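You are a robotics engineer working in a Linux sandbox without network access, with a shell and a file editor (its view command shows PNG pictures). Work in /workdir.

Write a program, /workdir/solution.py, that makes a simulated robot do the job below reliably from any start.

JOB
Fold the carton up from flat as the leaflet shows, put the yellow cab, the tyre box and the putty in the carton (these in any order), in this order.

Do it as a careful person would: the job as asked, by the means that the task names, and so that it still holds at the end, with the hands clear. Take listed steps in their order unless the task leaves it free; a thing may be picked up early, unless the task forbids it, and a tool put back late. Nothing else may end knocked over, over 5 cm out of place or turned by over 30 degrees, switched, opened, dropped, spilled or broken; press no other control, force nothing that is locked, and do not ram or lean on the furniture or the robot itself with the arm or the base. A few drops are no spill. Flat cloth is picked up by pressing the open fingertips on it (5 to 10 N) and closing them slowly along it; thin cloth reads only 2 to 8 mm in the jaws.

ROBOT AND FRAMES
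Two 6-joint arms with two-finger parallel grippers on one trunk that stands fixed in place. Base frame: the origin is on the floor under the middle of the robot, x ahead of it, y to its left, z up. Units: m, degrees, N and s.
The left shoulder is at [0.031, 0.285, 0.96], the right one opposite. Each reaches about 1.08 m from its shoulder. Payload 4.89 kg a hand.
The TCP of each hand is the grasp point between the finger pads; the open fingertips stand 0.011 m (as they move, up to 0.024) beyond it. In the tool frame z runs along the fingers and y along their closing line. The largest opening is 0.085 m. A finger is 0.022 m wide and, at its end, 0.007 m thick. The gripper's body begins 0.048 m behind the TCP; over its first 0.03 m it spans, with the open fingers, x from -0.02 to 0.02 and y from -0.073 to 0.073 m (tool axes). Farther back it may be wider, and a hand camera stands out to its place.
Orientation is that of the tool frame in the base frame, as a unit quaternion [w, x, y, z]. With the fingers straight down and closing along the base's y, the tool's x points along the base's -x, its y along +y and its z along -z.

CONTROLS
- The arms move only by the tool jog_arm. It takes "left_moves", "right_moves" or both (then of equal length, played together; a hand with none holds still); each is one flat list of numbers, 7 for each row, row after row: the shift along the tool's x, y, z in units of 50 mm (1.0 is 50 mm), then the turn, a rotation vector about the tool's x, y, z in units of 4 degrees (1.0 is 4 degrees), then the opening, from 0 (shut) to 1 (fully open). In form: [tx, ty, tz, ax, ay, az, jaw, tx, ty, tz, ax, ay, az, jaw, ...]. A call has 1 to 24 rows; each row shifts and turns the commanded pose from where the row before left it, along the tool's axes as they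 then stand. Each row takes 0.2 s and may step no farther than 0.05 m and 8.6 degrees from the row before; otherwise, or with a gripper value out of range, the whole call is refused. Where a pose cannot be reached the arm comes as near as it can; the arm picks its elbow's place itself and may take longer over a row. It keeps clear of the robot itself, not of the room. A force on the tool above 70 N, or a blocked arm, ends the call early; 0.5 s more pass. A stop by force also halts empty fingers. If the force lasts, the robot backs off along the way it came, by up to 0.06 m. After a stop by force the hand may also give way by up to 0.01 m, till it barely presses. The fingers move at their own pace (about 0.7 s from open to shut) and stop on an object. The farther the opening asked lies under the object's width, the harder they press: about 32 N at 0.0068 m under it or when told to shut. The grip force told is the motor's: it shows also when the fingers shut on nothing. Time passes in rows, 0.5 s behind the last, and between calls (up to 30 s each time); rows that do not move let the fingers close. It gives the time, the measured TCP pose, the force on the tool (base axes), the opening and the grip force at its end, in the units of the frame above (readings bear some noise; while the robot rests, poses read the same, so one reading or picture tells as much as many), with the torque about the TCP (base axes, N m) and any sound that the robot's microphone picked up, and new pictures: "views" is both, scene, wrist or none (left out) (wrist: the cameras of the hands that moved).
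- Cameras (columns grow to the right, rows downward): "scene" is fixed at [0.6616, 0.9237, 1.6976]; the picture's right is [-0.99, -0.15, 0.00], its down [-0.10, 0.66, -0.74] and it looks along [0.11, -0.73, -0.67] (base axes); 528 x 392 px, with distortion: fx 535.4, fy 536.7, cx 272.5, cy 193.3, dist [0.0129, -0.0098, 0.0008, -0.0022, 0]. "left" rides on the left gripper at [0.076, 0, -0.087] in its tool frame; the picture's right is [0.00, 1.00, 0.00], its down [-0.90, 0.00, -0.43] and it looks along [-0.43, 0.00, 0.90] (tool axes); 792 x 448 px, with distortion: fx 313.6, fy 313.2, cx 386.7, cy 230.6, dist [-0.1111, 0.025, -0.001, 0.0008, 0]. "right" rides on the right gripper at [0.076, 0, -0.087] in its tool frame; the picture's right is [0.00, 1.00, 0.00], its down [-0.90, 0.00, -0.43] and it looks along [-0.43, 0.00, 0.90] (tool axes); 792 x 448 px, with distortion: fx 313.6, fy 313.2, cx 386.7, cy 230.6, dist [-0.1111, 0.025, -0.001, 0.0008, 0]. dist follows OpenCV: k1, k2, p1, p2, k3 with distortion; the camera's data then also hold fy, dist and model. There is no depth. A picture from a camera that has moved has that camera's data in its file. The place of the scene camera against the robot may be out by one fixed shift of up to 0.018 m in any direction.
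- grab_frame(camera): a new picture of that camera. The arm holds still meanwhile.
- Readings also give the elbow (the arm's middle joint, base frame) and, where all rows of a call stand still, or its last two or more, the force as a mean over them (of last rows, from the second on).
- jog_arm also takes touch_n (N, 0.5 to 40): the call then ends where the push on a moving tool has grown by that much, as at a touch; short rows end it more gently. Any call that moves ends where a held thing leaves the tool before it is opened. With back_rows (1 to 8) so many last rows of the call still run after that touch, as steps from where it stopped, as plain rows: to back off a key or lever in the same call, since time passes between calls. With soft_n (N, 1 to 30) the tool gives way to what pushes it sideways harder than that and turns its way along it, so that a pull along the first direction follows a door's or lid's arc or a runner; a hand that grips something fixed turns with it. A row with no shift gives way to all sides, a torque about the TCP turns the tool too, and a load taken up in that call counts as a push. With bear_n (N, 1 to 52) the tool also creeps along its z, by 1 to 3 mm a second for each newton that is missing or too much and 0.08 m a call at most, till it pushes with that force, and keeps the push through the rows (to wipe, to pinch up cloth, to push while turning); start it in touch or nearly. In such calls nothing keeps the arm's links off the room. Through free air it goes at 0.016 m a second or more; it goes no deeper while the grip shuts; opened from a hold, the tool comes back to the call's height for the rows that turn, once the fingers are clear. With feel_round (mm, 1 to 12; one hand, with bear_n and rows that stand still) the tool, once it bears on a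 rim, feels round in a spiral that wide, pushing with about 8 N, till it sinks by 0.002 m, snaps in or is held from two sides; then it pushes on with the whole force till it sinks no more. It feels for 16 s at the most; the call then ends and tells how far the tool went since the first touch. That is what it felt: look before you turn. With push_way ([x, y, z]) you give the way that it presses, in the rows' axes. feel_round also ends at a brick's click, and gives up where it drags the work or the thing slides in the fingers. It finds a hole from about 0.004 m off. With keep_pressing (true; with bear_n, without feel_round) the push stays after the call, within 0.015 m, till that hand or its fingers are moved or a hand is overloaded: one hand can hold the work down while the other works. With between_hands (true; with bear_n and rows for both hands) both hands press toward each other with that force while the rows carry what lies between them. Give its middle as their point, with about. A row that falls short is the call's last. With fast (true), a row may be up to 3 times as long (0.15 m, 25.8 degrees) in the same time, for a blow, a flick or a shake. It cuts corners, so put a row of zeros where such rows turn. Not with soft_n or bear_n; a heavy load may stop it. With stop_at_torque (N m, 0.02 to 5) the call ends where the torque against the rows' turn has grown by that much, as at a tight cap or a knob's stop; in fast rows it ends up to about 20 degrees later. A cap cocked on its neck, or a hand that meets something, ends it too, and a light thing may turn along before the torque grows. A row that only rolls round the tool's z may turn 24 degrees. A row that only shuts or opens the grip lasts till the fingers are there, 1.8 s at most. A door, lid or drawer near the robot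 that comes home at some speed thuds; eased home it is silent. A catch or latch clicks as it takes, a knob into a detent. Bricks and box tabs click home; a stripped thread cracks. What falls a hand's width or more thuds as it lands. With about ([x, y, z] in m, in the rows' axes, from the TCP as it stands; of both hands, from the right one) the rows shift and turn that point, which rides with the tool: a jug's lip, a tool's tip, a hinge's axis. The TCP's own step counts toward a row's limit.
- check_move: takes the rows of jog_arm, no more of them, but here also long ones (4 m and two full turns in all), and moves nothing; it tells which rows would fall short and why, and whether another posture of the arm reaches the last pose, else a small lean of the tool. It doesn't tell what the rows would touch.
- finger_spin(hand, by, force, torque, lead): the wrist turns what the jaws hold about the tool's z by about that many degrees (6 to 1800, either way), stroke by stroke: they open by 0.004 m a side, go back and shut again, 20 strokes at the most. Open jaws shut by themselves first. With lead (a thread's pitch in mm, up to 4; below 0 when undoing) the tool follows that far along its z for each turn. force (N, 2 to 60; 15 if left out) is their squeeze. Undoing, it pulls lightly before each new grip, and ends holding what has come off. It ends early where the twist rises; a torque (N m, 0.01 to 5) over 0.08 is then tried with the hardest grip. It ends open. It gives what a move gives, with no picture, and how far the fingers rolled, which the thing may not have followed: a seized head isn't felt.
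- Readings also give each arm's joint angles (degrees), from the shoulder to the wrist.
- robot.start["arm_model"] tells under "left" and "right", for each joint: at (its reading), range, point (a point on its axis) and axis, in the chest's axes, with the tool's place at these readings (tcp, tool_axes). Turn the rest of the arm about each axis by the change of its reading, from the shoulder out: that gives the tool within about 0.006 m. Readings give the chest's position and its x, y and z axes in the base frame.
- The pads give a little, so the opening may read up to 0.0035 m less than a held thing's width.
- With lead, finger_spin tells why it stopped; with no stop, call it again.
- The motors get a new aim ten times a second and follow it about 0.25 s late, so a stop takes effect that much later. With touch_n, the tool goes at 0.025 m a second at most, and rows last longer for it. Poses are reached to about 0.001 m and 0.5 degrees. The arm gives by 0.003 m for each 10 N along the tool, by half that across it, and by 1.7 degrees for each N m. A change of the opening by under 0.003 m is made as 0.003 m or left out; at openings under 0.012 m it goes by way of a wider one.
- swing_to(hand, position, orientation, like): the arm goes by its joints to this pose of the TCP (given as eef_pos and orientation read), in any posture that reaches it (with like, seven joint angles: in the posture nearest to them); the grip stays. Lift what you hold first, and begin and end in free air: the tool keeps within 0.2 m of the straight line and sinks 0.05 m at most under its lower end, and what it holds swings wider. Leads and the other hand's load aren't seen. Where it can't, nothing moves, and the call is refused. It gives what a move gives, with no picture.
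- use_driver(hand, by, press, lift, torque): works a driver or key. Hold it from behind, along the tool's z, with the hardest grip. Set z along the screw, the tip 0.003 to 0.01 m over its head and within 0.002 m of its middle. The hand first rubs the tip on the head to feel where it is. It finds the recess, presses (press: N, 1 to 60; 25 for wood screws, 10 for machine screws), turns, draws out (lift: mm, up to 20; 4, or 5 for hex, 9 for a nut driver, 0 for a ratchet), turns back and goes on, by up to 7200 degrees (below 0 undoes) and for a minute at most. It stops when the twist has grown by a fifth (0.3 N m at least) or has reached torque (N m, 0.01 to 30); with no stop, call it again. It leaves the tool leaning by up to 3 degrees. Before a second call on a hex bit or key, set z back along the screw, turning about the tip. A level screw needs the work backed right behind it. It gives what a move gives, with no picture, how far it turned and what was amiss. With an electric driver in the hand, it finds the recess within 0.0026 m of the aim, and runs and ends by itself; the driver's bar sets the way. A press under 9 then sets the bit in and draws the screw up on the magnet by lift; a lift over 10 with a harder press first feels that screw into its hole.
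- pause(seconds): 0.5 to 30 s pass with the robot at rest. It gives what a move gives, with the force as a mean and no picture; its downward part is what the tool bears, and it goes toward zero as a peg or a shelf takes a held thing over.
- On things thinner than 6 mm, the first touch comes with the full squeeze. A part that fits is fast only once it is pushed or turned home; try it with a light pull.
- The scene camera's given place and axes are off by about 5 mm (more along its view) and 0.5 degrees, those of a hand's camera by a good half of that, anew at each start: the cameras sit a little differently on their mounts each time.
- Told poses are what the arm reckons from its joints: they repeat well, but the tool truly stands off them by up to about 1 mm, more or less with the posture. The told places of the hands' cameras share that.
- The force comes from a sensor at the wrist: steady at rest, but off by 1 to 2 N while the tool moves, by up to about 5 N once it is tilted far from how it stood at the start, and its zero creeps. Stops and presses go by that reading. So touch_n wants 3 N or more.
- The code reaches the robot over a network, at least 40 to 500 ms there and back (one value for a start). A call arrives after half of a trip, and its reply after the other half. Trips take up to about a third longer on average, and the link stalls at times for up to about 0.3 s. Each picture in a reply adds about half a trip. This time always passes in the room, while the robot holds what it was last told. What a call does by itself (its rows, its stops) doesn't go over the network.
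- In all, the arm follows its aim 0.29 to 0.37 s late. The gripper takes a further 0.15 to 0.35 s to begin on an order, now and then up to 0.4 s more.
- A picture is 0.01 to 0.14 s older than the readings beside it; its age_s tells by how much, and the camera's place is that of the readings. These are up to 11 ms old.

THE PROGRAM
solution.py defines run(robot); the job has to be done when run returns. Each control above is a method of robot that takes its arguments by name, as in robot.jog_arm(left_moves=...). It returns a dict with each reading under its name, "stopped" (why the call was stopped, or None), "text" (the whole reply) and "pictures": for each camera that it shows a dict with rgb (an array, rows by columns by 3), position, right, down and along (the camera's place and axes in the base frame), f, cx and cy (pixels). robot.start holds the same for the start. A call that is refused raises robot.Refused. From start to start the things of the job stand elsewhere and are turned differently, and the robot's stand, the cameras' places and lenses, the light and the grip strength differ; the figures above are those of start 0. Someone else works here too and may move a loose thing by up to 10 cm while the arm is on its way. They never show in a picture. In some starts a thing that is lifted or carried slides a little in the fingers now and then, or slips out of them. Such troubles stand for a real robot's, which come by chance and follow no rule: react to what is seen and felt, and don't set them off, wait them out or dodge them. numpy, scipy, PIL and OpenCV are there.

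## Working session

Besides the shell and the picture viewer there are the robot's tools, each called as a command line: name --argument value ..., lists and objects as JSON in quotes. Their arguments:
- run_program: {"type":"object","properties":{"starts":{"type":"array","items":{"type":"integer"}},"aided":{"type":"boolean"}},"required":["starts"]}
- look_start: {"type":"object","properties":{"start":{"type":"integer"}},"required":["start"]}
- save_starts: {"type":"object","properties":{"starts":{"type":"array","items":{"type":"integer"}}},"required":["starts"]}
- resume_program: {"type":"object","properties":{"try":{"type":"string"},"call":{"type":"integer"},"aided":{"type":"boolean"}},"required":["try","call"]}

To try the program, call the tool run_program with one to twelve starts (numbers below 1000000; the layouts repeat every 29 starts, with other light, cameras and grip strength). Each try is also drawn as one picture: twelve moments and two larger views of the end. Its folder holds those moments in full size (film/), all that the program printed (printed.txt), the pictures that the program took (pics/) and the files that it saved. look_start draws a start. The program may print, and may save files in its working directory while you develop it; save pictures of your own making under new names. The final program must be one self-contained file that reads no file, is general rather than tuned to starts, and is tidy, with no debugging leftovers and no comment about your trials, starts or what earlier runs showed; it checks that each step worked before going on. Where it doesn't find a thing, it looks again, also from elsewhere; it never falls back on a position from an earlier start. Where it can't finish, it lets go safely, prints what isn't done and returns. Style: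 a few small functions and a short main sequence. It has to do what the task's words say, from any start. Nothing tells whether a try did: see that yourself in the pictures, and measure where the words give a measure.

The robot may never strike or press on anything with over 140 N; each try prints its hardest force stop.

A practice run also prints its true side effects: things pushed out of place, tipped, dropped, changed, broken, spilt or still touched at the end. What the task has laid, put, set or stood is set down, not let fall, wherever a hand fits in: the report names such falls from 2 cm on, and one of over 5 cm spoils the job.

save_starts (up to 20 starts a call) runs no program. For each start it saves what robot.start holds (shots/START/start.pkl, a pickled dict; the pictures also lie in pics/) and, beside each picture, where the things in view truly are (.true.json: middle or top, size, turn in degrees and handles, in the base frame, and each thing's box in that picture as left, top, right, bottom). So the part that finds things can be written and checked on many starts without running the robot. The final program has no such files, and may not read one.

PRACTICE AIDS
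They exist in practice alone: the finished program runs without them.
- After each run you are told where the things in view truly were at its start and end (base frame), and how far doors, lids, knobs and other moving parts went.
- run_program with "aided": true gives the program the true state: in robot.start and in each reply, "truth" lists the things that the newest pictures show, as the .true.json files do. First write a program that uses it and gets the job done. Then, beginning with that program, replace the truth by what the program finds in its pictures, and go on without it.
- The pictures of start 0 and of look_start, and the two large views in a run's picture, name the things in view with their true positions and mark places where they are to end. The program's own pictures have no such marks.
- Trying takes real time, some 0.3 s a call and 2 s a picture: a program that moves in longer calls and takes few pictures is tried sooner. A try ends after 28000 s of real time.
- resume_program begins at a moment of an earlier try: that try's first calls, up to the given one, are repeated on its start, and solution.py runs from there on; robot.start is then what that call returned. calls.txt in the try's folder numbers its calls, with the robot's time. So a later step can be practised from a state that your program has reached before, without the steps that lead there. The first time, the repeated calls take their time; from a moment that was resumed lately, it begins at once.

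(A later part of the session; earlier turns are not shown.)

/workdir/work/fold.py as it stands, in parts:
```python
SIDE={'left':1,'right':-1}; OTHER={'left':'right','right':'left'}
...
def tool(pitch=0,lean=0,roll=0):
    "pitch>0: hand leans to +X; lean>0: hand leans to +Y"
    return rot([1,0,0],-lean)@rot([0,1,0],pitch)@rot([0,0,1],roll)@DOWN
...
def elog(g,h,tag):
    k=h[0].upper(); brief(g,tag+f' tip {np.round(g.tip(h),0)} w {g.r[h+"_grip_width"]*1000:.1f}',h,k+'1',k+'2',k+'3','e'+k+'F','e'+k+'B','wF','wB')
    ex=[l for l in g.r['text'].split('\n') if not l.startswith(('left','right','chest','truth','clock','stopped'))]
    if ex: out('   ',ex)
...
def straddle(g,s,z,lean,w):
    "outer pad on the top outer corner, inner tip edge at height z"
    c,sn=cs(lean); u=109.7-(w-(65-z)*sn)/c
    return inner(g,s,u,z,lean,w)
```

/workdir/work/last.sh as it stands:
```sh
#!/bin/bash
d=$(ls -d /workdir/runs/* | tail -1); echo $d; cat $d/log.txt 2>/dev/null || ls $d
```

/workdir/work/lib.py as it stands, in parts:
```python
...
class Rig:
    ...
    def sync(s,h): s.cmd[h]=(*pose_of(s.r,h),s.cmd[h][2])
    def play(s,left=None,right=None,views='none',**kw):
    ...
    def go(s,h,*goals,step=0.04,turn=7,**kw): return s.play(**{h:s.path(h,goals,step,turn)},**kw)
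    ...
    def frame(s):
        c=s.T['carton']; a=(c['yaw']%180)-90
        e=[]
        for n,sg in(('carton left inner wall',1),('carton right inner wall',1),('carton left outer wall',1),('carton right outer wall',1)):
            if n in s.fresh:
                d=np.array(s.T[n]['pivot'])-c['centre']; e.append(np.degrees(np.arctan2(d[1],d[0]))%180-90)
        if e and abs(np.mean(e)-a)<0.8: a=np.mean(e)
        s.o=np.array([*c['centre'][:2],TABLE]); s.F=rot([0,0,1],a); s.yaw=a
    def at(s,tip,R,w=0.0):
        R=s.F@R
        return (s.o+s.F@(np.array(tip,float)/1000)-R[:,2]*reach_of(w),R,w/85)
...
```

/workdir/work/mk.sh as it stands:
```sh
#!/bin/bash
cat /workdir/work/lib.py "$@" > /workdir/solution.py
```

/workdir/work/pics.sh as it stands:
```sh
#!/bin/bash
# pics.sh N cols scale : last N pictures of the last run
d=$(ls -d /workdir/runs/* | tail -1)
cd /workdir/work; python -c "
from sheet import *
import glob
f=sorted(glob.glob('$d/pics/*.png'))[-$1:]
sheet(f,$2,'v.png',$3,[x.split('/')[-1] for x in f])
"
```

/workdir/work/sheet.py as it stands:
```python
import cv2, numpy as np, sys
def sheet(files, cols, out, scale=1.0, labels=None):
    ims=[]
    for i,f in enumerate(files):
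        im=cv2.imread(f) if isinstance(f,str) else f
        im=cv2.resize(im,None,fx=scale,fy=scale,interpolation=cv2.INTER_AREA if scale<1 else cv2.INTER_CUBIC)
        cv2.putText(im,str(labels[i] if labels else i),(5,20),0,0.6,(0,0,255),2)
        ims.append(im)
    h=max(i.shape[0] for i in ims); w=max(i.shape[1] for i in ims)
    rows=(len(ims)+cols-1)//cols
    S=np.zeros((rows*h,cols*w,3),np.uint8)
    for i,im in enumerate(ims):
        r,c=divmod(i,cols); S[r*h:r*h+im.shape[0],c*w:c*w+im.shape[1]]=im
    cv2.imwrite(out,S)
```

View /workdir/work/v.png

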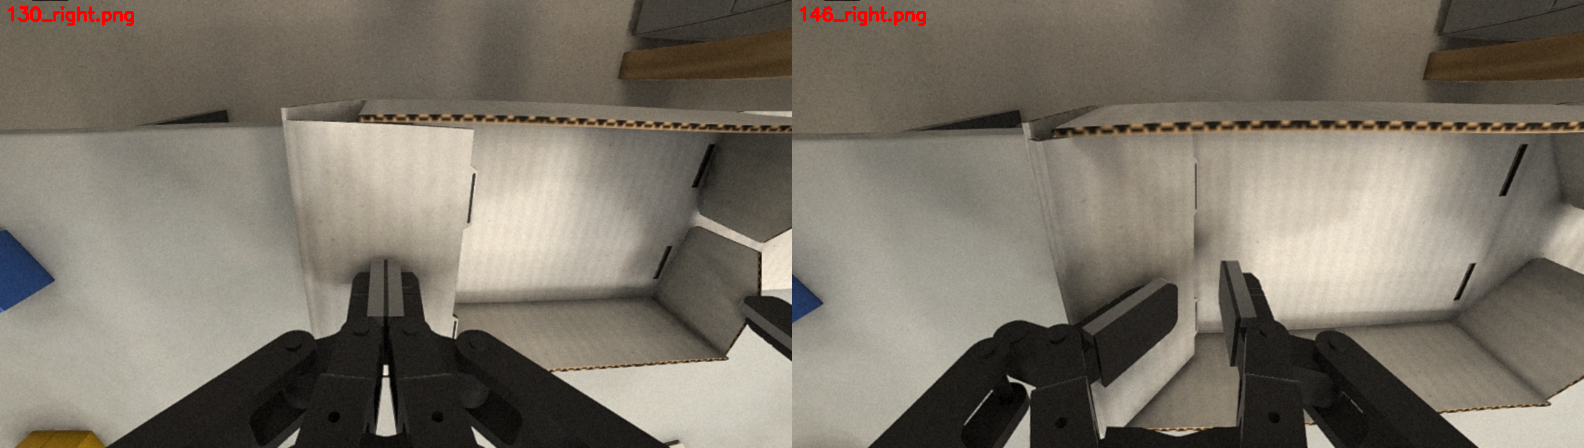

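```bash
cd /workdir/work; cat > e1.py <<'EOF'
def run(robot):
    g=Rig(robot); g.frame()
    h='right'; o=OTHER[h]; s=SIDE[h]; R=tool()
    g.cmd[o]=(*g.cmd[o][:2],53/85)
    g.go(h,g.at([0,s*102,90],R),g.at([0,s*102,74],R),step=0.01); g.sync(h)
    for z in (68,65,62,59,56):
        g.go(h,g.at([0,s*102,z],R),step=0.002); elog(g,h,f'{z}')
    g.play(**{h:[g.cmd[h]]*24},views='wrist'); elog(g,h,'held')
    g.go(h,g.at([0,s*102,80],R),step=0.005); elog(g,h,'back')
    def P(u,z,w): return g.at([0,s*(u+w/2),z],R,w)
    g.go(h,P(72,80,42),P(72,80,42),P(72,80,42),P(72,80,42))
    g.go(h,P(72,35,42),step=0.004); elog(g,h,'down')
    g.play(**{h:[straddle(g,s,33,0,w) for w in (38,38,34,34,30,30,26,26,22,22,18,18,18)]}); elog(g,h,'w18')
    for l0 in range(0,27,3):
        g.play(**{h:[straddle(g,s,33,l,18) for l in np.linspace(l0+0.5,l0+3,6)]}); elog(g,h,f'lean {l0+3} grip {g.r[h+"_gripper_force"]}')
    g.play(**{h:[g.at([0,s*108,35],tool(0,-s*l),w) for l,w in ((24,25),(20,30),(15,35),(10,40),(5,40),(0,40))]},views='wrist'); elog(g,h,f'open')
EOF
./mk.sh fold.py e1.py
```

```text
(no output)
```

resume_program --try "023_start9" --call 104 --aided true

```text
start 9: the program ran to its end; ended at 332 s after 21 calls; force stops 0; side effects: spares left front ear is still touched; spares left back ear is still touched; spares right inner is still touched; picture: runs/025_start9/film.png
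truly, at the start (base frame, m): carton middle [0.761, 0.04, 0.741], turned -85.0 degrees; yellow cab middle [0.935, -0.376, 0.767], turned 93.0 degrees; carton inside top [0.765, 0.04, 0.743], turned -85.0 degrees; tyre box middle [0.698, -0.318, 0.758], turned -69.0 degrees; putty middle [0.895, -0.157, 0.759], turned 13.0 degrees; carton left front ear middle [0.653, 0.166, 0.741], turned to 0.0 degrees (shut 90.0, open 0.0); carton front wall middle [0.663, 0.031, 0.741], turned to 0.0 degrees (shut 90.0, open 0.0); carton right front ear middle [0.676, -0.103, 0.741], turned to 0.0 degrees (shut 90.0, open 0.0); carton right inner wall middle [0.778, -0.169, 0.741], turned to 0.0 degrees (shut 90.0, open 0.0); carton left wall top middle [0.747, 0.214, 0.741], turned to 0.0 degrees (shut 90.0, open 0.0); carton left outer wall middle [0.749, 0.179, 0.741], turned to 0.0 degrees (shut 90.0, open 0.0); carton left inner wall middle [0.744, 0.248, 0.741], turned to 0.0 degrees (shut 90.0, open 0.0); carton right wall top middle [0.775, -0.135, 0.741], turned to 0.0 degrees (shut 90.0, open 0.0); carton right outer wall middle [0.772, -0.1, 0.741], turned to 0.0 degrees (shut 90.0, open 0.0)
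truly, at the end (base frame, m): carton middle [0.652, 0.067, 0.742], turned -89.0 degrees; yellow cab middle [0.935, -0.376, 0.767], turned 93.0 degrees; carton inside top [0.656, 0.067, 0.743], turned -89.0 degrees; tyre box middle [0.698, -0.318, 0.758], turned -69.0 degrees; putty middle [0.895, -0.157, 0.759], turned 13.0 degrees; carton right wall top middle [0.654, -0.04, 0.806], turned to 60.7 degrees (shut 90.0, open 0.0); carton right inner wall middle [0.654, -0.022, 0.781], turned to 91.6 degrees (shut 90.0, open 0.0); carton right outer wall middle [0.654, -0.042, 0.773], turned to 88.5 degrees (shut 90.0, open 0.0); carton right front ear middle [0.618, -0.039, 0.771], turned to 89.6 degrees (shut 90.0, open 0.0); carton left back ear middle [0.686, 0.178, 0.771], turned to 79.4 degrees (shut 90.0, open 0.0); carton left front ear middle [0.614, 0.176, 0.771], turned to 80.6 degrees (shut 90.0, open 0.0); carton left outer wall middle [0.649, 0.207, 0.742], turned to 0.7 degrees (shut 90.0, open 0.0); carton left wall top middle [0.648, 0.242, 0.742], turned to 0.1 degrees (shut 90.0, open 0.0); carton left inner wall middle [0.648, 0.276, 0.743], turned to -0.0 degrees (shut 90.0, open 0.0); carton back wall middle [0.718, 0.068, 0.773], turned to 91.4 degrees (shut 90.0, open 0.0); carton front wall middle [0.586, 0.065, 0.773], turned to 91.4 degrees (shut 90.0, open 0.0)
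truly, parts that move: carton left front ear turns from 90 (shut) to 0 (open) degrees: 0 at the start, 0 to 83.8 on the way, 80.6 at the end; carton front wall turns from 90 (shut) to 0 (open) degrees: 0 at the start, 0 to 91.5 on the way, 91.4 at the end; carton right front ear turns from 90 (shut) to 0 (open) degrees: 0 at the start, 0 to 89.6 on the way, 89.6 at the end; carton right inner wall turns from 90 (shut) to 0 (open) degrees: 0 at the start, 0 to 114.8 on the way, 91.6 at the end; carton left wall top turns from 90 (shut) to 0 (open) degrees: 0 at the start, 0 to 0.1 on the way, 0.1 at the end; carton left outer wall turns from 90 (shut) to 0 (open) degrees: 0 at the start, 0 to 1.1 on the way, 0.7 at the end; carton left inner wall turns from 90 (shut) to 0 (open) degrees: 0 at the start, 0 to 0 on the way, -0 at the end; carton right wall top turns from 90 (shut) to 0 (open) degrees: 0 at the start, 0 to 79 on the way, 60.7 at the end
```

```bash
cd /workdir/work; ./last.sh; ./pics.sh 2 2 1.0
```

```text
/workdir/runs/025_start9
[2] 68 tip [   0. -102.   68.] w 0.0: F [-0.4  0.4  0.7] R1=86.8 R2=55.1 R3=76.0 eRF=None eRB=None wF=91.5 wB=91.5 C [-1.  0.  2.] yaw 0 tilt 0
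[3] 65 tip [   0. -102.   67.] w 0.0: F [-1.2 -0.4  5.2] R1=86.6 R2=54.9 R3=74.2 eRF=None eRB=None wF=91.5 wB=91.5 C [-1.  0.  1.] yaw 0 tilt 0
[4] 62 tip [   0. -102.   67.] w 0.0: F [-2.4 -1.  10.6] R1=86.4 R2=56.9 R3=70.8 eRF=None eRB=None wF=91.5 wB=91.5 C [-1.  0.  1.] yaw 0 tilt 0
[5] 59 tip [   0. -102.   66.] w 0.0: F [-3.6 -0.3 14.9] R1=86.1 R2=67.0 R3=66.6 eRF=None eRB=None wF=91.4 wB=91.4 C [-1.  0.  1.] yaw 0 tilt 0
[6] 56 tip [   0. -102.   65.] w 0.0: F [-4.5 -1.6 19.1] R1=86.1 R2=70.8 R3=66.2 eRF=None eRB=None wF=91.4 wB=91.4 C [-1.  0.  1.] yaw 0 tilt 0
[7] held tip [   0. -101.   65.] w 0.0: F [-4.1 -0.5 18.8] R1=86.4 R2=72.1 R3=65.7 eRF=None eRB=None wF=91.3 wB=91.4 C [-1.  0.  1.] yaw 0 tilt 0
[8] back tip [   0. -102.   80.] w 0.0: F [-0.5  0.3  0.5] R1=86.2 R2=61.4 R3=69.0 eRF=None eRB=None wF=91.5 wB=91.5 C [-1.  0.  2.] yaw 0 tilt 0
[10] down tip [  0. -93.  35.] w 42.9: F [-0.1  1.   1.7] R1=86.5 R2=54.9 R3=82.0 eRF=None eRB=None wF=91.4 wB=91.5 C [-1.  0.  1.] yaw 0 tilt 0
[11] w18 tip [   0. -100.   33.] w 17.9: F [-0.5  3.2 -0.2] R1=89.9 R2=58.4 R3=105.5 eRF=None eRB=None wF=91.4 wB=91.4 C [-1.  0.  2.] yaw 0 tilt 0 STOP stopped in row 13 (right hand): the held thing left the tool; the commanded pose
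[12] lean 3 grip 0.7 tip [   0. -102.   33.] w 17.9: F [-1.6  3.2  0. ] R1=89.7 R2=60.9 R3=106.2 eRF=None eRB=None wF=91.4 wB=91.4 C [-1.  0.  2.] yaw 0 tilt 0
[13] lean 6 grip 1.6 tip [   0. -104.   34.] w 18.3: F [-1.5  3.  -0.4] R1=89.6 R2=62.4 R3=107.3 eRF=None eRB=None wF=91.4 wB=91.4 C [-1.  0.  2.] yaw 0 tilt 0
[14] lean 9 grip 0.5 tip [   0. -105.   34.] w 17.9: F [-0.2  2.8  0. ] R1=89.6 R2=63.1 R3=108.5 eRF=None eRB=None wF=91.4 wB=91.4 C [-1. -1.  2.] yaw 0 tilt 0
[15] lean 12 grip 1.5 tip [  -0. -107.   35.] w 18.3: F [-0.6  3.1  0.1] R1=89.8 R2=63.4 R3=110.5 eRF=None eRB=None wF=91.4 wB=91.4 C [-1. -1.  2.] yaw 0 tilt 0
[16] lean 15 grip 0.8 tip [   0. -107.   35.] w 17.9: F [-1.1  2.8  0.1] R1=89.9 R2=63.8 R3=111.5 eRF=None eRB=None wF=91.4 wB=91.4 C [-1. -1.  2.] yaw 0 tilt 0
[17] lean 18 grip 0.4 tip [  -0. -109.   35.] w 18.3: F [-1.5  3.2  0.8] R1=90.0 R2=64.4 R3=113.3 eRF=None eRB=None wF=91.4 wB=91.4 C [-1. -1.  1.] yaw 0 tilt 0
[18] lean 21 grip 1.2 tip [   0. -110.   36.] w 18.3: F [-1.6  2.6  0.1] R1=90.2 R2=65.0 R3=114.8 eRF=None eRB=None wF=91.4 wB=91.4 C [-1. -1.  2.] yaw 0 tilt 0
[19] lean 24 grip 4.3 tip [  -0. -111.   37.] w 19.9: F [-2.   2.8  0.5] R1=90.2 R2=65.0 R3=114.8 eRF=None eRB=None wF=91.4 wB=91.4 C [-1. -2.  2.] yaw 0 tilt 0
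[20] lean 27 grip 6.4 tip [   0. -112.   37.] w 20.7: F [-1.8  4.8  0.5] R1=90.2 R2=65.0 R3=114.8 eRF=None eRB=None wF=91.4 wB=91.4 C [-1. -2.  2.] yaw 0 tilt 0
[21] open tip [  -0. -107.   35.] w 40.2: F [-0.8  1.6  0.4] R1=88.5 R2=60.7 R3=91.6 eRF=89.6 eRB=None wF=91.4 wB=91.4 C [-1. -2.  2.] yaw 0 tilt 0
```

View /workdir/work/v.png

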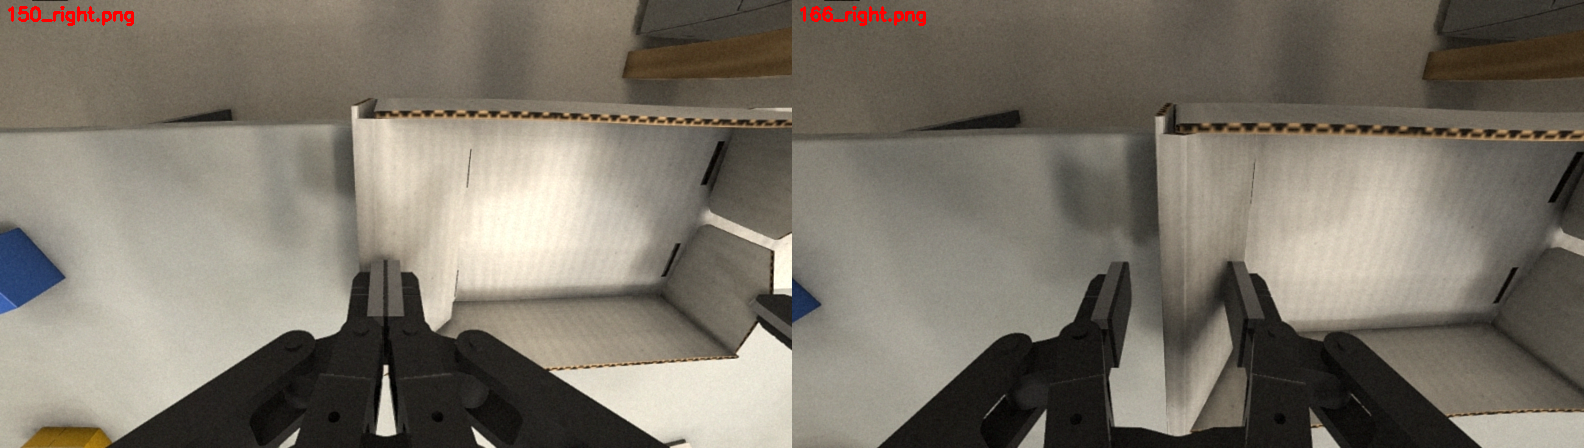

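```bash
cd /workdir/work; cat > e1.py <<'EOF'
def run(robot):
    g=Rig(robot); g.frame()
    h='right'; o=OTHER[h]; s=SIDE[h]; R=tool()
    g.cmd[o]=(*g.cmd[o][:2],53/85)
    g.play(**{o:[g.cmd[o]]*7},bear_n=28,push_way=[0,0,1],keep_pressing=True); elog(g,o,'keep')
    for u,z in ((70,65),(68,55),(68,45),(72,38),(78,37),(83,37),(87,37),(90,37),(90,34),(90,31),(90,28),(90,25),(90,22),(90,19)):
        g.go(h,g.at([0,s*u,z],R),step=0.003); elog(g,h,f'{u} {z}')
    robot.grab_frame(camera=h)
    g.go(h,g.at([0,s*60,50],R),step=0.005,views='wrist'); elog(g,h,'back')
EOF
./mk.sh fold.py e1.py
```

```text
(no output)
```

resume_program --try "019_start9" --call 87 --aided true

```text
start 9: the program ran to its end; ended at 278 s after 17 calls; force stops 0; side effects: spares right inner is still touched; spares left front ear is still touched; spares left back ear is still touched; picture: runs/026_start9/film.png
truly, at the start (base frame, m): carton middle [0.761, 0.04, 0.741], turned -85.0 degrees; yellow cab middle [0.935, -0.376, 0.767], turned 93.0 degrees; carton inside top [0.765, 0.04, 0.743], turned -85.0 degrees; tyre box middle [0.698, -0.318, 0.758], turned -69.0 degrees; putty middle [0.895, -0.157, 0.759], turned 13.0 degrees; carton left front ear middle [0.653, 0.166, 0.741], turned to 0.0 degrees (shut 90.0, open 0.0); carton front wall middle [0.663, 0.031, 0.741], turned to 0.0 degrees (shut 90.0, open 0.0); carton right front ear middle [0.676, -0.103, 0.741], turned to 0.0 degrees (shut 90.0, open 0.0); carton right inner wall middle [0.778, -0.169, 0.741], turned to 0.0 degrees (shut 90.0, open 0.0); carton left wall top middle [0.747, 0.214, 0.741], turned to 0.0 degrees (shut 90.0, open 0.0); carton left outer wall middle [0.749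, 0.179, 0.741], turned to 0.0 degrees (shut 90.0, open 0.0); carton left inner wall middle [0.744, 0.248, 0.741], turned to 0.0 degrees (shut 90.0, open 0.0); carton right wall top middle [0.775, -0.135, 0.741], turned to 0.0 degrees (shut 90.0, open 0.0); carton right outer wall middle [0.772, -0.1, 0.741], turned to 0.0 degrees (shut 90.0, open 0.0)
truly, at the end (base frame, m): carton middle [0.653, 0.059, 0.741], turned -89.0 degrees; yellow cab middle [0.935, -0.376, 0.767], turned 93.0 degrees; carton inside top [0.657, 0.059, 0.743], turned -89.0 degrees; tyre box middle [0.698, -0.318, 0.758], turned -69.0 degrees; putty middle [0.895, -0.157, 0.759], turned 13.0 degrees; carton right inner wall middle [0.653, -0.024, 0.798], turned to 45.1 degrees (shut 90.0, open 0.0); carton left back ear middle [0.691, 0.175, 0.773], turned to 70.7 degrees (shut 90.0, open 0.0); carton left front ear middle [0.612, 0.173, 0.773], turned to 72.6 degrees (shut 90.0, open 0.0); carton left outer wall middle [0.651, 0.199, 0.742], turned to 0.5 degrees (shut 90.0, open 0.0); carton right wall top middle [0.654, -0.057, 0.805], turned to 71.7 degrees (shut 90.0, open 0.0); carton left wall top middle [0.651, 0.234, 0.742], turned to 0.1 degrees (shut 90.0, open 0.0); carton right outer wall middle [0.654, -0.054, 0.773], turned to 79.9 degrees (shut 90.0, open 0.0); carton right front ear middle [0.616, -0.047, 0.773], turned to 88.6 degrees (shut 90.0, open 0.0); carton back wall middle [0.72, 0.06, 0.773], turned to 87.8 degrees (shut 90.0, open 0.0); carton front wall middle [0.585, 0.059, 0.773], turned to 87.5 degrees (shut 90.0, open 0.0); carton left inner wall middle [0.651, 0.269, 0.742], turned to -0.0 degrees (shut 90.0, open 0.0)
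truly, parts that move: carton left front ear turns from 90 (shut) to 0 (open) degrees: 0 at the start, 0 to 83.8 on the way, 72.6 at the end; carton front wall turns from 90 (shut) to 0 (open) degrees: 0 at the start, 0 to 92 on the way, 87.5 at the end; carton right front ear turns from 90 (shut) to 0 (open) degrees: 0 at the start, 0 to 90 on the way, 88.6 at the end; carton right inner wall turns from 90 (shut) to 0 (open) degrees: 0 at the start, 0 to 67.4 on the way, 45.1 at the end; carton left wall top turns from 90 (shut) to 0 (open) degrees: 0 at the start, 0 to 0.1 on the way, 0.1 at the end; carton left outer wall turns from 90 (shut) to 0 (open) degrees: 0 at the start, 0 to 0.5 on the way, 0.5 at the end; carton left inner wall turns from 90 (shut) to 0 (open) degrees: 0 at the start, 0 to 0 on the way, -0 at the end; carton right wall top turns from 90 (shut) to 0 (open) degrees: 0 at the start, 0 to 98.4 on the way, 71.7 at the end
```

```bash
cd /workdir/work; ./last.sh; ./pics.sh 2 2 1.0
```

```text
/workdir/runs/026_start9
[1] keep tip [  1. 108.  41.] w 60.1: F [-0.3  0.8  8.9] L1=0.0 L2=0.1 L3=-0.0 eLF=83.7 eLB=82.3 wF=92.0 wB=92.0 C [0. 0. 1.] yaw 0 tilt 0
[2] 70 65 tip [  0. -70.  65.] w 0.0: F [-2.5  0.7  3.6] R1=90.4 R2=62.2 R3=32.0 eRF=90.0 eRB=None wF=85.7 wB=86.0 C [0. 0. 1.] yaw 0 tilt 0
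[3] 68 55 tip [  1. -68.  56.] w 0.0: F [-0.6 -0.2  3.4] R1=90.4 R2=78.2 R3=31.6 eRF=90.0 eRB=None wF=85.7 wB=86.0 C [0. 0. 1.] yaw 0 tilt 0
[4] 68 45 tip [  1. -68.  45.] w 0.0: F [0.1 0.5 3. ] R1=90.3 R2=93.2 R3=31.3 eRF=89.9 eRB=None wF=85.6 wB=86.0 C [0. 0. 1.] yaw 0 tilt 0
[5] 72 38 tip [  0. -71.  39.] w 0.0: F [-0.9  2.2  4.4] R1=89.6 R2=98.4 R3=36.8 eRF=89.6 eRB=None wF=86.0 wB=86.0 C [0. 0. 1.] yaw 0 tilt 0
[6] 78 37 tip [ -0. -76.  37.] w 0.0: F [-0.4  5.3  1.4] R1=89.3 R2=98.2 R3=47.7 eRF=89.5 eRB=None wF=86.3 wB=86.1 C [-1. -1.  1.] yaw 0 tilt 0
[7] 83 37 tip [ -1. -81.  37.] w 0.0: F [-0.7  5.2  2.5] R1=88.8 R2=98.0 R3=53.3 eRF=89.5 eRB=None wF=86.4 wB=86.2 C [-1. -2.  1.] yaw 0 tilt 0
[8] 87 37 tip [ -0. -84.  37.] w 0.0: F [-0.   6.1  0. ] R1=88.9 R2=97.9 R3=54.7 eRF=89.5 eRB=None wF=86.6 wB=86.6 C [-0. -5.  1.] yaw 0 tilt 0
[9] 90 37 tip [ -1. -88.  37.] w 0.0: F [0.5 5.3 1.4] R1=88.9 R2=98.1 R3=55.4 eRF=89.5 eRB=None wF=87.3 wB=87.4 C [-0. -9.  1.] yaw 0 tilt 0
[10] 90 34 tip [ -1. -88.  35.] w 0.0: F [-0.8  3.3  4.3] R1=88.9 R2=98.3 R3=56.4 eRF=89.5 eRB=None wF=87.3 wB=87.5 C [-0. -9.  1.] yaw 0 tilt 0
[11] 90 31 tip [ -0. -88.  32.] w 0.0: F [-0.4  3.   4.1] R1=89.0 R2=98.3 R3=59.5 eRF=89.5 eRB=None wF=87.3 wB=87.5 C [-0. -9.  1.] yaw 0 tilt 0
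[12] 90 28 tip [  0. -88.  29.] w 0.0: F [-0.5  3.5  4. ] R1=89.1 R2=98.4 R3=61.8 eRF=89.5 eRB=None wF=87.4 wB=87.6 C [-0. -9.  1.] yaw 0 tilt 0
[13] 90 25 tip [  0. -88.  26.] w 0.0: F [-0.6  4.   4.9] R1=89.1 R2=94.9 R3=67.4 eRF=89.5 eRB=None wF=87.5 wB=87.7 C [-0. -9.  1.] yaw 0 tilt 0
[14] 90 22 tip [  0. -88.  25.] w 0.0: F [0.3 5.5 6.6] R1=89.1 R2=94.9 R3=67.4 eRF=89.5 eRB=None wF=87.5 wB=87.7 C [-0. -9.  1.] yaw 0 tilt 0
[15] 90 19 tip [  0. -87.  23.] w 0.0: F [-0.6  6.9  8.7] R1=89.1 R2=94.9 R3=67.4 eRF=89.5 eRB=None wF=87.5 wB=87.7 C [ -0. -10.   1.] yaw 0 tilt 0
[16] back tip [ -0. -60.  50.] w 0.0: F [-0.4  0.2  0.9] R1=80.0 R2=71.8 R3=45.1 eRF=88.6 eRB=None wF=87.5 wB=87.8 C [ -0. -10.   2.] yaw 0 tilt 0
```

View /workdir/work/v.png

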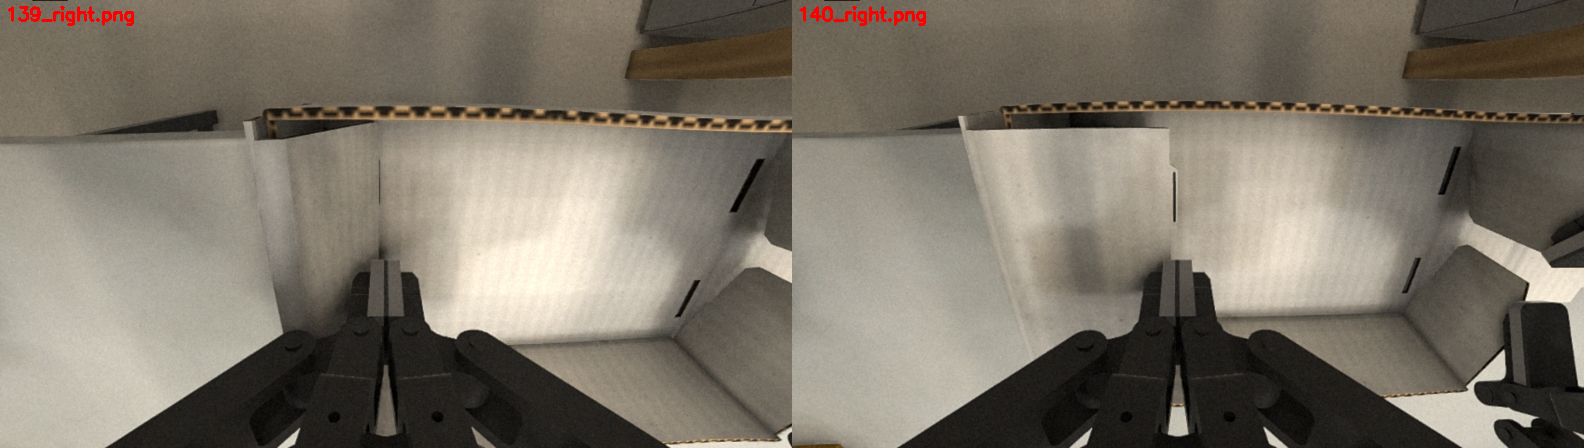

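```bash
cd /workdir/work; cat > e1.py <<'EOF'
def run(robot):
    g=Rig(robot); g.frame()
    h='right'; o=OTHER[h]; s=SIDE[h]; R=tool()
    g.cmd[o]=(*g.cmd[o][:2],53/85)
    def P(u,z,w): return g.at([0,s*(u+w/2),z],R,w)
    g.play(**{h:[P(72,75,w) for w in (5,10,10,15,20,20,25,30,30,35,40,42,42)]}); elog(g,h,'open')
    for z in (59,47,35):
        g.go(h,P(72,z,42),step=0.004); elog(g,h,f'z {z}')
    for w in (36,30,24,18,14,10,6):
        u=np.interp(w,[10,42],[110,114])-max(w,10)
        g.play(**{h:[g.at([0,s*(u+max(w,10)/2),33],R,w)]*3}); elog(g,h,f'w {w} grip {g.r[h+"_gripper_force"]}')
    g.play(**{h:[g.at([0,s*105,z],R,6) for z in (31,29,27,25,23)]}); elog(g,h,f'down')
    g.play(**{h:[g.at([0,s*105,30],R,40)]*4},views='wrist'); elog(g,h,f'open')
    g.go(h,g.at([0,s*104.5,90],R,40),g.at([0,s*50,100],R,40),views='wrist'); elog(g,h,f'up')
EOF
./mk.sh fold.py e1.py
```

```text
(no output)
```

resume_program --try "019_start9" --call 86 --aided true

```text
start 9: the program ran to its end; ended at 275 s after 14 calls; force stops 0; side effects: spares left front ear is still touched; spares left back ear is still touched; picture: runs/027_start9/film.png
truly, at the start (base frame, m): carton middle [0.761, 0.04, 0.741], turned -85.0 degrees; yellow cab middle [0.935, -0.376, 0.767], turned 93.0 degrees; carton inside top [0.765, 0.04, 0.743], turned -85.0 degrees; tyre box middle [0.698, -0.318, 0.758], turned -69.0 degrees; putty middle [0.895, -0.157, 0.759], turned 13.0 degrees; carton left front ear middle [0.653, 0.166, 0.741], turned to 0.0 degrees (shut 90.0, open 0.0); carton front wall middle [0.663, 0.031, 0.741], turned to 0.0 degrees (shut 90.0, open 0.0); carton right front ear middle [0.676, -0.103, 0.741], turned to 0.0 degrees (shut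 90.0, open 0.0); carton right inner wall middle [0.778, -0.169, 0.741], turned to 0.0 degrees (shut 90.0, open 0.0); carton left wall top middle [0.747, 0.214, 0.741], turned to 0.0 degrees (shut 90.0, open 0.0); carton left outer wall middle [0.749, 0.179, 0.741], turned to 0.0 degrees (shut 90.0, open 0.0); carton left inner wall middle [0.744, 0.248, 0.741], turned to 0.0 degrees (shut 90.0, open 0.0); carton right wall top middle [0.775, -0.135, 0.741], turned to 0.0 degrees (shut 90.0, open 0.0); carton right outer wall middle [0.772, -0.1, 0.741], turned to 0.0 degrees (shut 90.0, open 0.0)
truly, at the end (base frame, m): carton middle [0.653, 0.065, 0.742], turned -89.0 degrees; yellow cab middle [0.935, -0.376, 0.767], turned 93.0 degrees; carton inside top [0.657, 0.065, 0.743], turned -89.0 degrees; tyre box middle [0.698, -0.318, 0.758], turned -69.0 degrees; putty middle [0.895, -0.157, 0.759], turned 13.0 degrees; carton left back ear middle [0.689, 0.177, 0.772], turned to 76.2 degrees (shut 90.0, open 0.0); carton left front ear middle [0.613, 0.175, 0.772], turned to 77.9 degrees (shut 90.0, open 0.0); carton left outer wall middle [0.651, 0.205, 0.742], turned to 0.8 degrees (shut 90.0, open 0.0); carton right inner wall middle [0.654, -0.053, 0.815], turned to 37.1 degrees (shut 90.0, open 0.0); carton left wall top middle [0.651, 0.239, 0.742], turned to 0.1 degrees (shut 90.0, open 0.0); carton right back ear middle [0.69, -0.041, 0.772], turned to 87.1 degrees (shut 90.0, open 0.0); carton right front ear middle [0.616, -0.043, 0.773], turned to 86.4 degrees (shut 90.0, open 0.0); carton right wall top middle [0.654, -0.08, 0.796], turned to 57.9 degrees (shut 90.0, open 0.0); carton back wall middle [0.719, 0.065, 0.773], turned to 89.6 degrees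 (shut 90.0, open 0.0); carton front wall middle [0.585, 0.064, 0.773], turned to 88.8 degrees (shut 90.0, open 0.0); carton left inner wall middle [0.65, 0.274, 0.743], turned to -0.0 degrees (shut 90.0, open 0.0)
truly, parts that move: carton left front ear turns from 90 (shut) to 0 (open) degrees: 0 at the start, 0 to 83.8 on the way, 77.9 at the end; carton front wall turns from 90 (shut) to 0 (open) degrees: 0 at the start, 0 to 88.8 on the way, 88.8 at the end; carton right front ear turns from 90 (shut) to 0 (open) degrees: 0 at the start, 0 to 105.7 on the way, 86.4 at the end; carton right inner wall turns from 90 (shut) to 0 (open) degrees: 0 at the start, 0 to 65.9 on the way, 37.1 at the end; carton left wall top turns from 90 (shut) to 0 (open) degrees: 0 at the start, 0 to 0.1 on the way, 0.1 at the end; carton left outer wall turns from 90 (shut) to 0 (open) degrees: 0 at the start, 0 to 0.8 on the way, 0.8 at the end; carton left inner wall turns from 90 (shut) to 0 (open) degrees: 0 at the start, 0 to 0 on the way, -0 at the end; carton right wall top turns from 90 (shut) to 0 (open) degrees: 0 at the start, 0 to 99.1 on the way, 57.9 at the end
```

```bash
cd /workdir/work; ./last.sh; ./pics.sh 2 2 1.0
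```

```text
/workdir/runs/027_start9
[1] open tip [  0. -93.  75.] w 43.3: F [0.6 0.9 2.3] R1=88.7 R2=50.3 R3=31.5 eRF=89.5 eRB=89.5 wF=None wB=89.0 C [0. 0. 1.] yaw 0 tilt 0
[2] z 59 tip [  0. -93.  59.] w 43.7: F [0.6 0.9 3.1] R1=87.0 R2=72.4 R3=32.7 eRF=89.4 eRB=89.4 wF=88.5 wB=89.1 C [0. 0. 1.] yaw 0 tilt 0
[3] z 47 tip [  0. -93.  47.] w 43.7: F [0.1 1.  2.7] R1=89.9 R2=87.3 R3=32.7 eRF=89.6 eRB=89.6 wF=88.5 wB=89.2 C [0. 0. 1.] yaw 0 tilt 0
[4] z 35 tip [  0. -92.  36.] w 43.7: F [-0.1  1.2  3. ] R1=89.9 R2=98.9 R3=33.2 eRF=89.6 eRB=89.6 wF=88.6 wB=89.2 C [0. 0. 1.] yaw 0 tilt 0
[5] w 36 grip 1.3 tip [ -0. -94.  33.] w 37.1: F [-0.4  3.4  1.8] R1=89.8 R2=99.1 R3=40.1 eRF=89.6 eRB=89.6 wF=88.6 wB=89.2 C [0. 0. 1.] yaw 0 tilt 0
[6] w 30 grip 1.4 tip [  0. -96.  32.] w 30.8: F [-0.7  3.3  1.4] R1=89.6 R2=98.8 R3=45.9 eRF=89.6 eRB=89.6 wF=88.6 wB=89.2 C [-0. -1.  1.] yaw 0 tilt 0
[7] w 24 grip 2.0 tip [ -0. -99.  32.] w 25.0: F [-0.1  3.8  1. ] R1=89.5 R2=98.8 R3=53.3 eRF=89.6 eRB=89.6 wF=88.7 wB=89.2 C [-0. -2.  1.] yaw 0 tilt 0
[8] w 18 grip 2.6 tip [   0. -102.   32.] w 19.9: F [-0.9  0.6  0.8] R1=89.4 R2=98.6 R3=61.6 eRF=89.6 eRB=89.6 wF=88.7 wB=89.2 C [-0. -2.  1.] yaw 0 tilt 0
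[9] w 14 grip 12.6 tip [  -0. -102.   32.] w 19.1: F [-0.1  3.5  0.3] R1=89.1 R2=98.0 R3=63.3 eRF=89.5 eRB=89.5 wF=88.7 wB=89.2 C [-0. -2.  1.] yaw 0 tilt 0
[10] w 10 grip 25.1 tip [  -0. -104.   33.] w 19.1: F [-0.5  3.9  0.8] R1=89.1 R2=96.5 R3=65.3 eRF=89.5 eRB=89.5 wF=88.7 wB=89.3 C [-1. -4.  1.] yaw 0 tilt 0
[11] w 6 grip 24.6 tip [  -0. -104.   33.] w 19.1: F [-0.6  3.6  1.1] R1=89.1 R2=96.1 R3=65.7 eRF=89.5 eRB=89.5 wF=88.7 wB=89.3 C [-1. -4.  1.] yaw 0 tilt 0
[12] down tip [  -0. -104.   32.] w 18.7: F [-6.6  0.4 21.9] R1=89.1 R2=96.1 R3=65.9 eRF=89.5 eRB=89.5 wF=88.7 wB=89.3 C [-0. -4.  1.] yaw 0 tilt 0
[13] open tip [   0. -104.   29.] w 40.2: F [0.3 1.9 0.8] R1=88.7 R2=94.3 R3=55.0 eRF=89.5 eRB=89.5 wF=88.7 wB=89.4 C [-0. -4.  1.] yaw 0 tilt 0
[14] up tip [ -0. -50.  99.] w 40.2: F [-0.4  0.3  0. ] R1=None R2=57.9 R3=37.1 eRF=86.4 eRB=87.1 wF=88.8 wB=89.6 C [-0. -4.  2.] yaw 0 tilt 0
```

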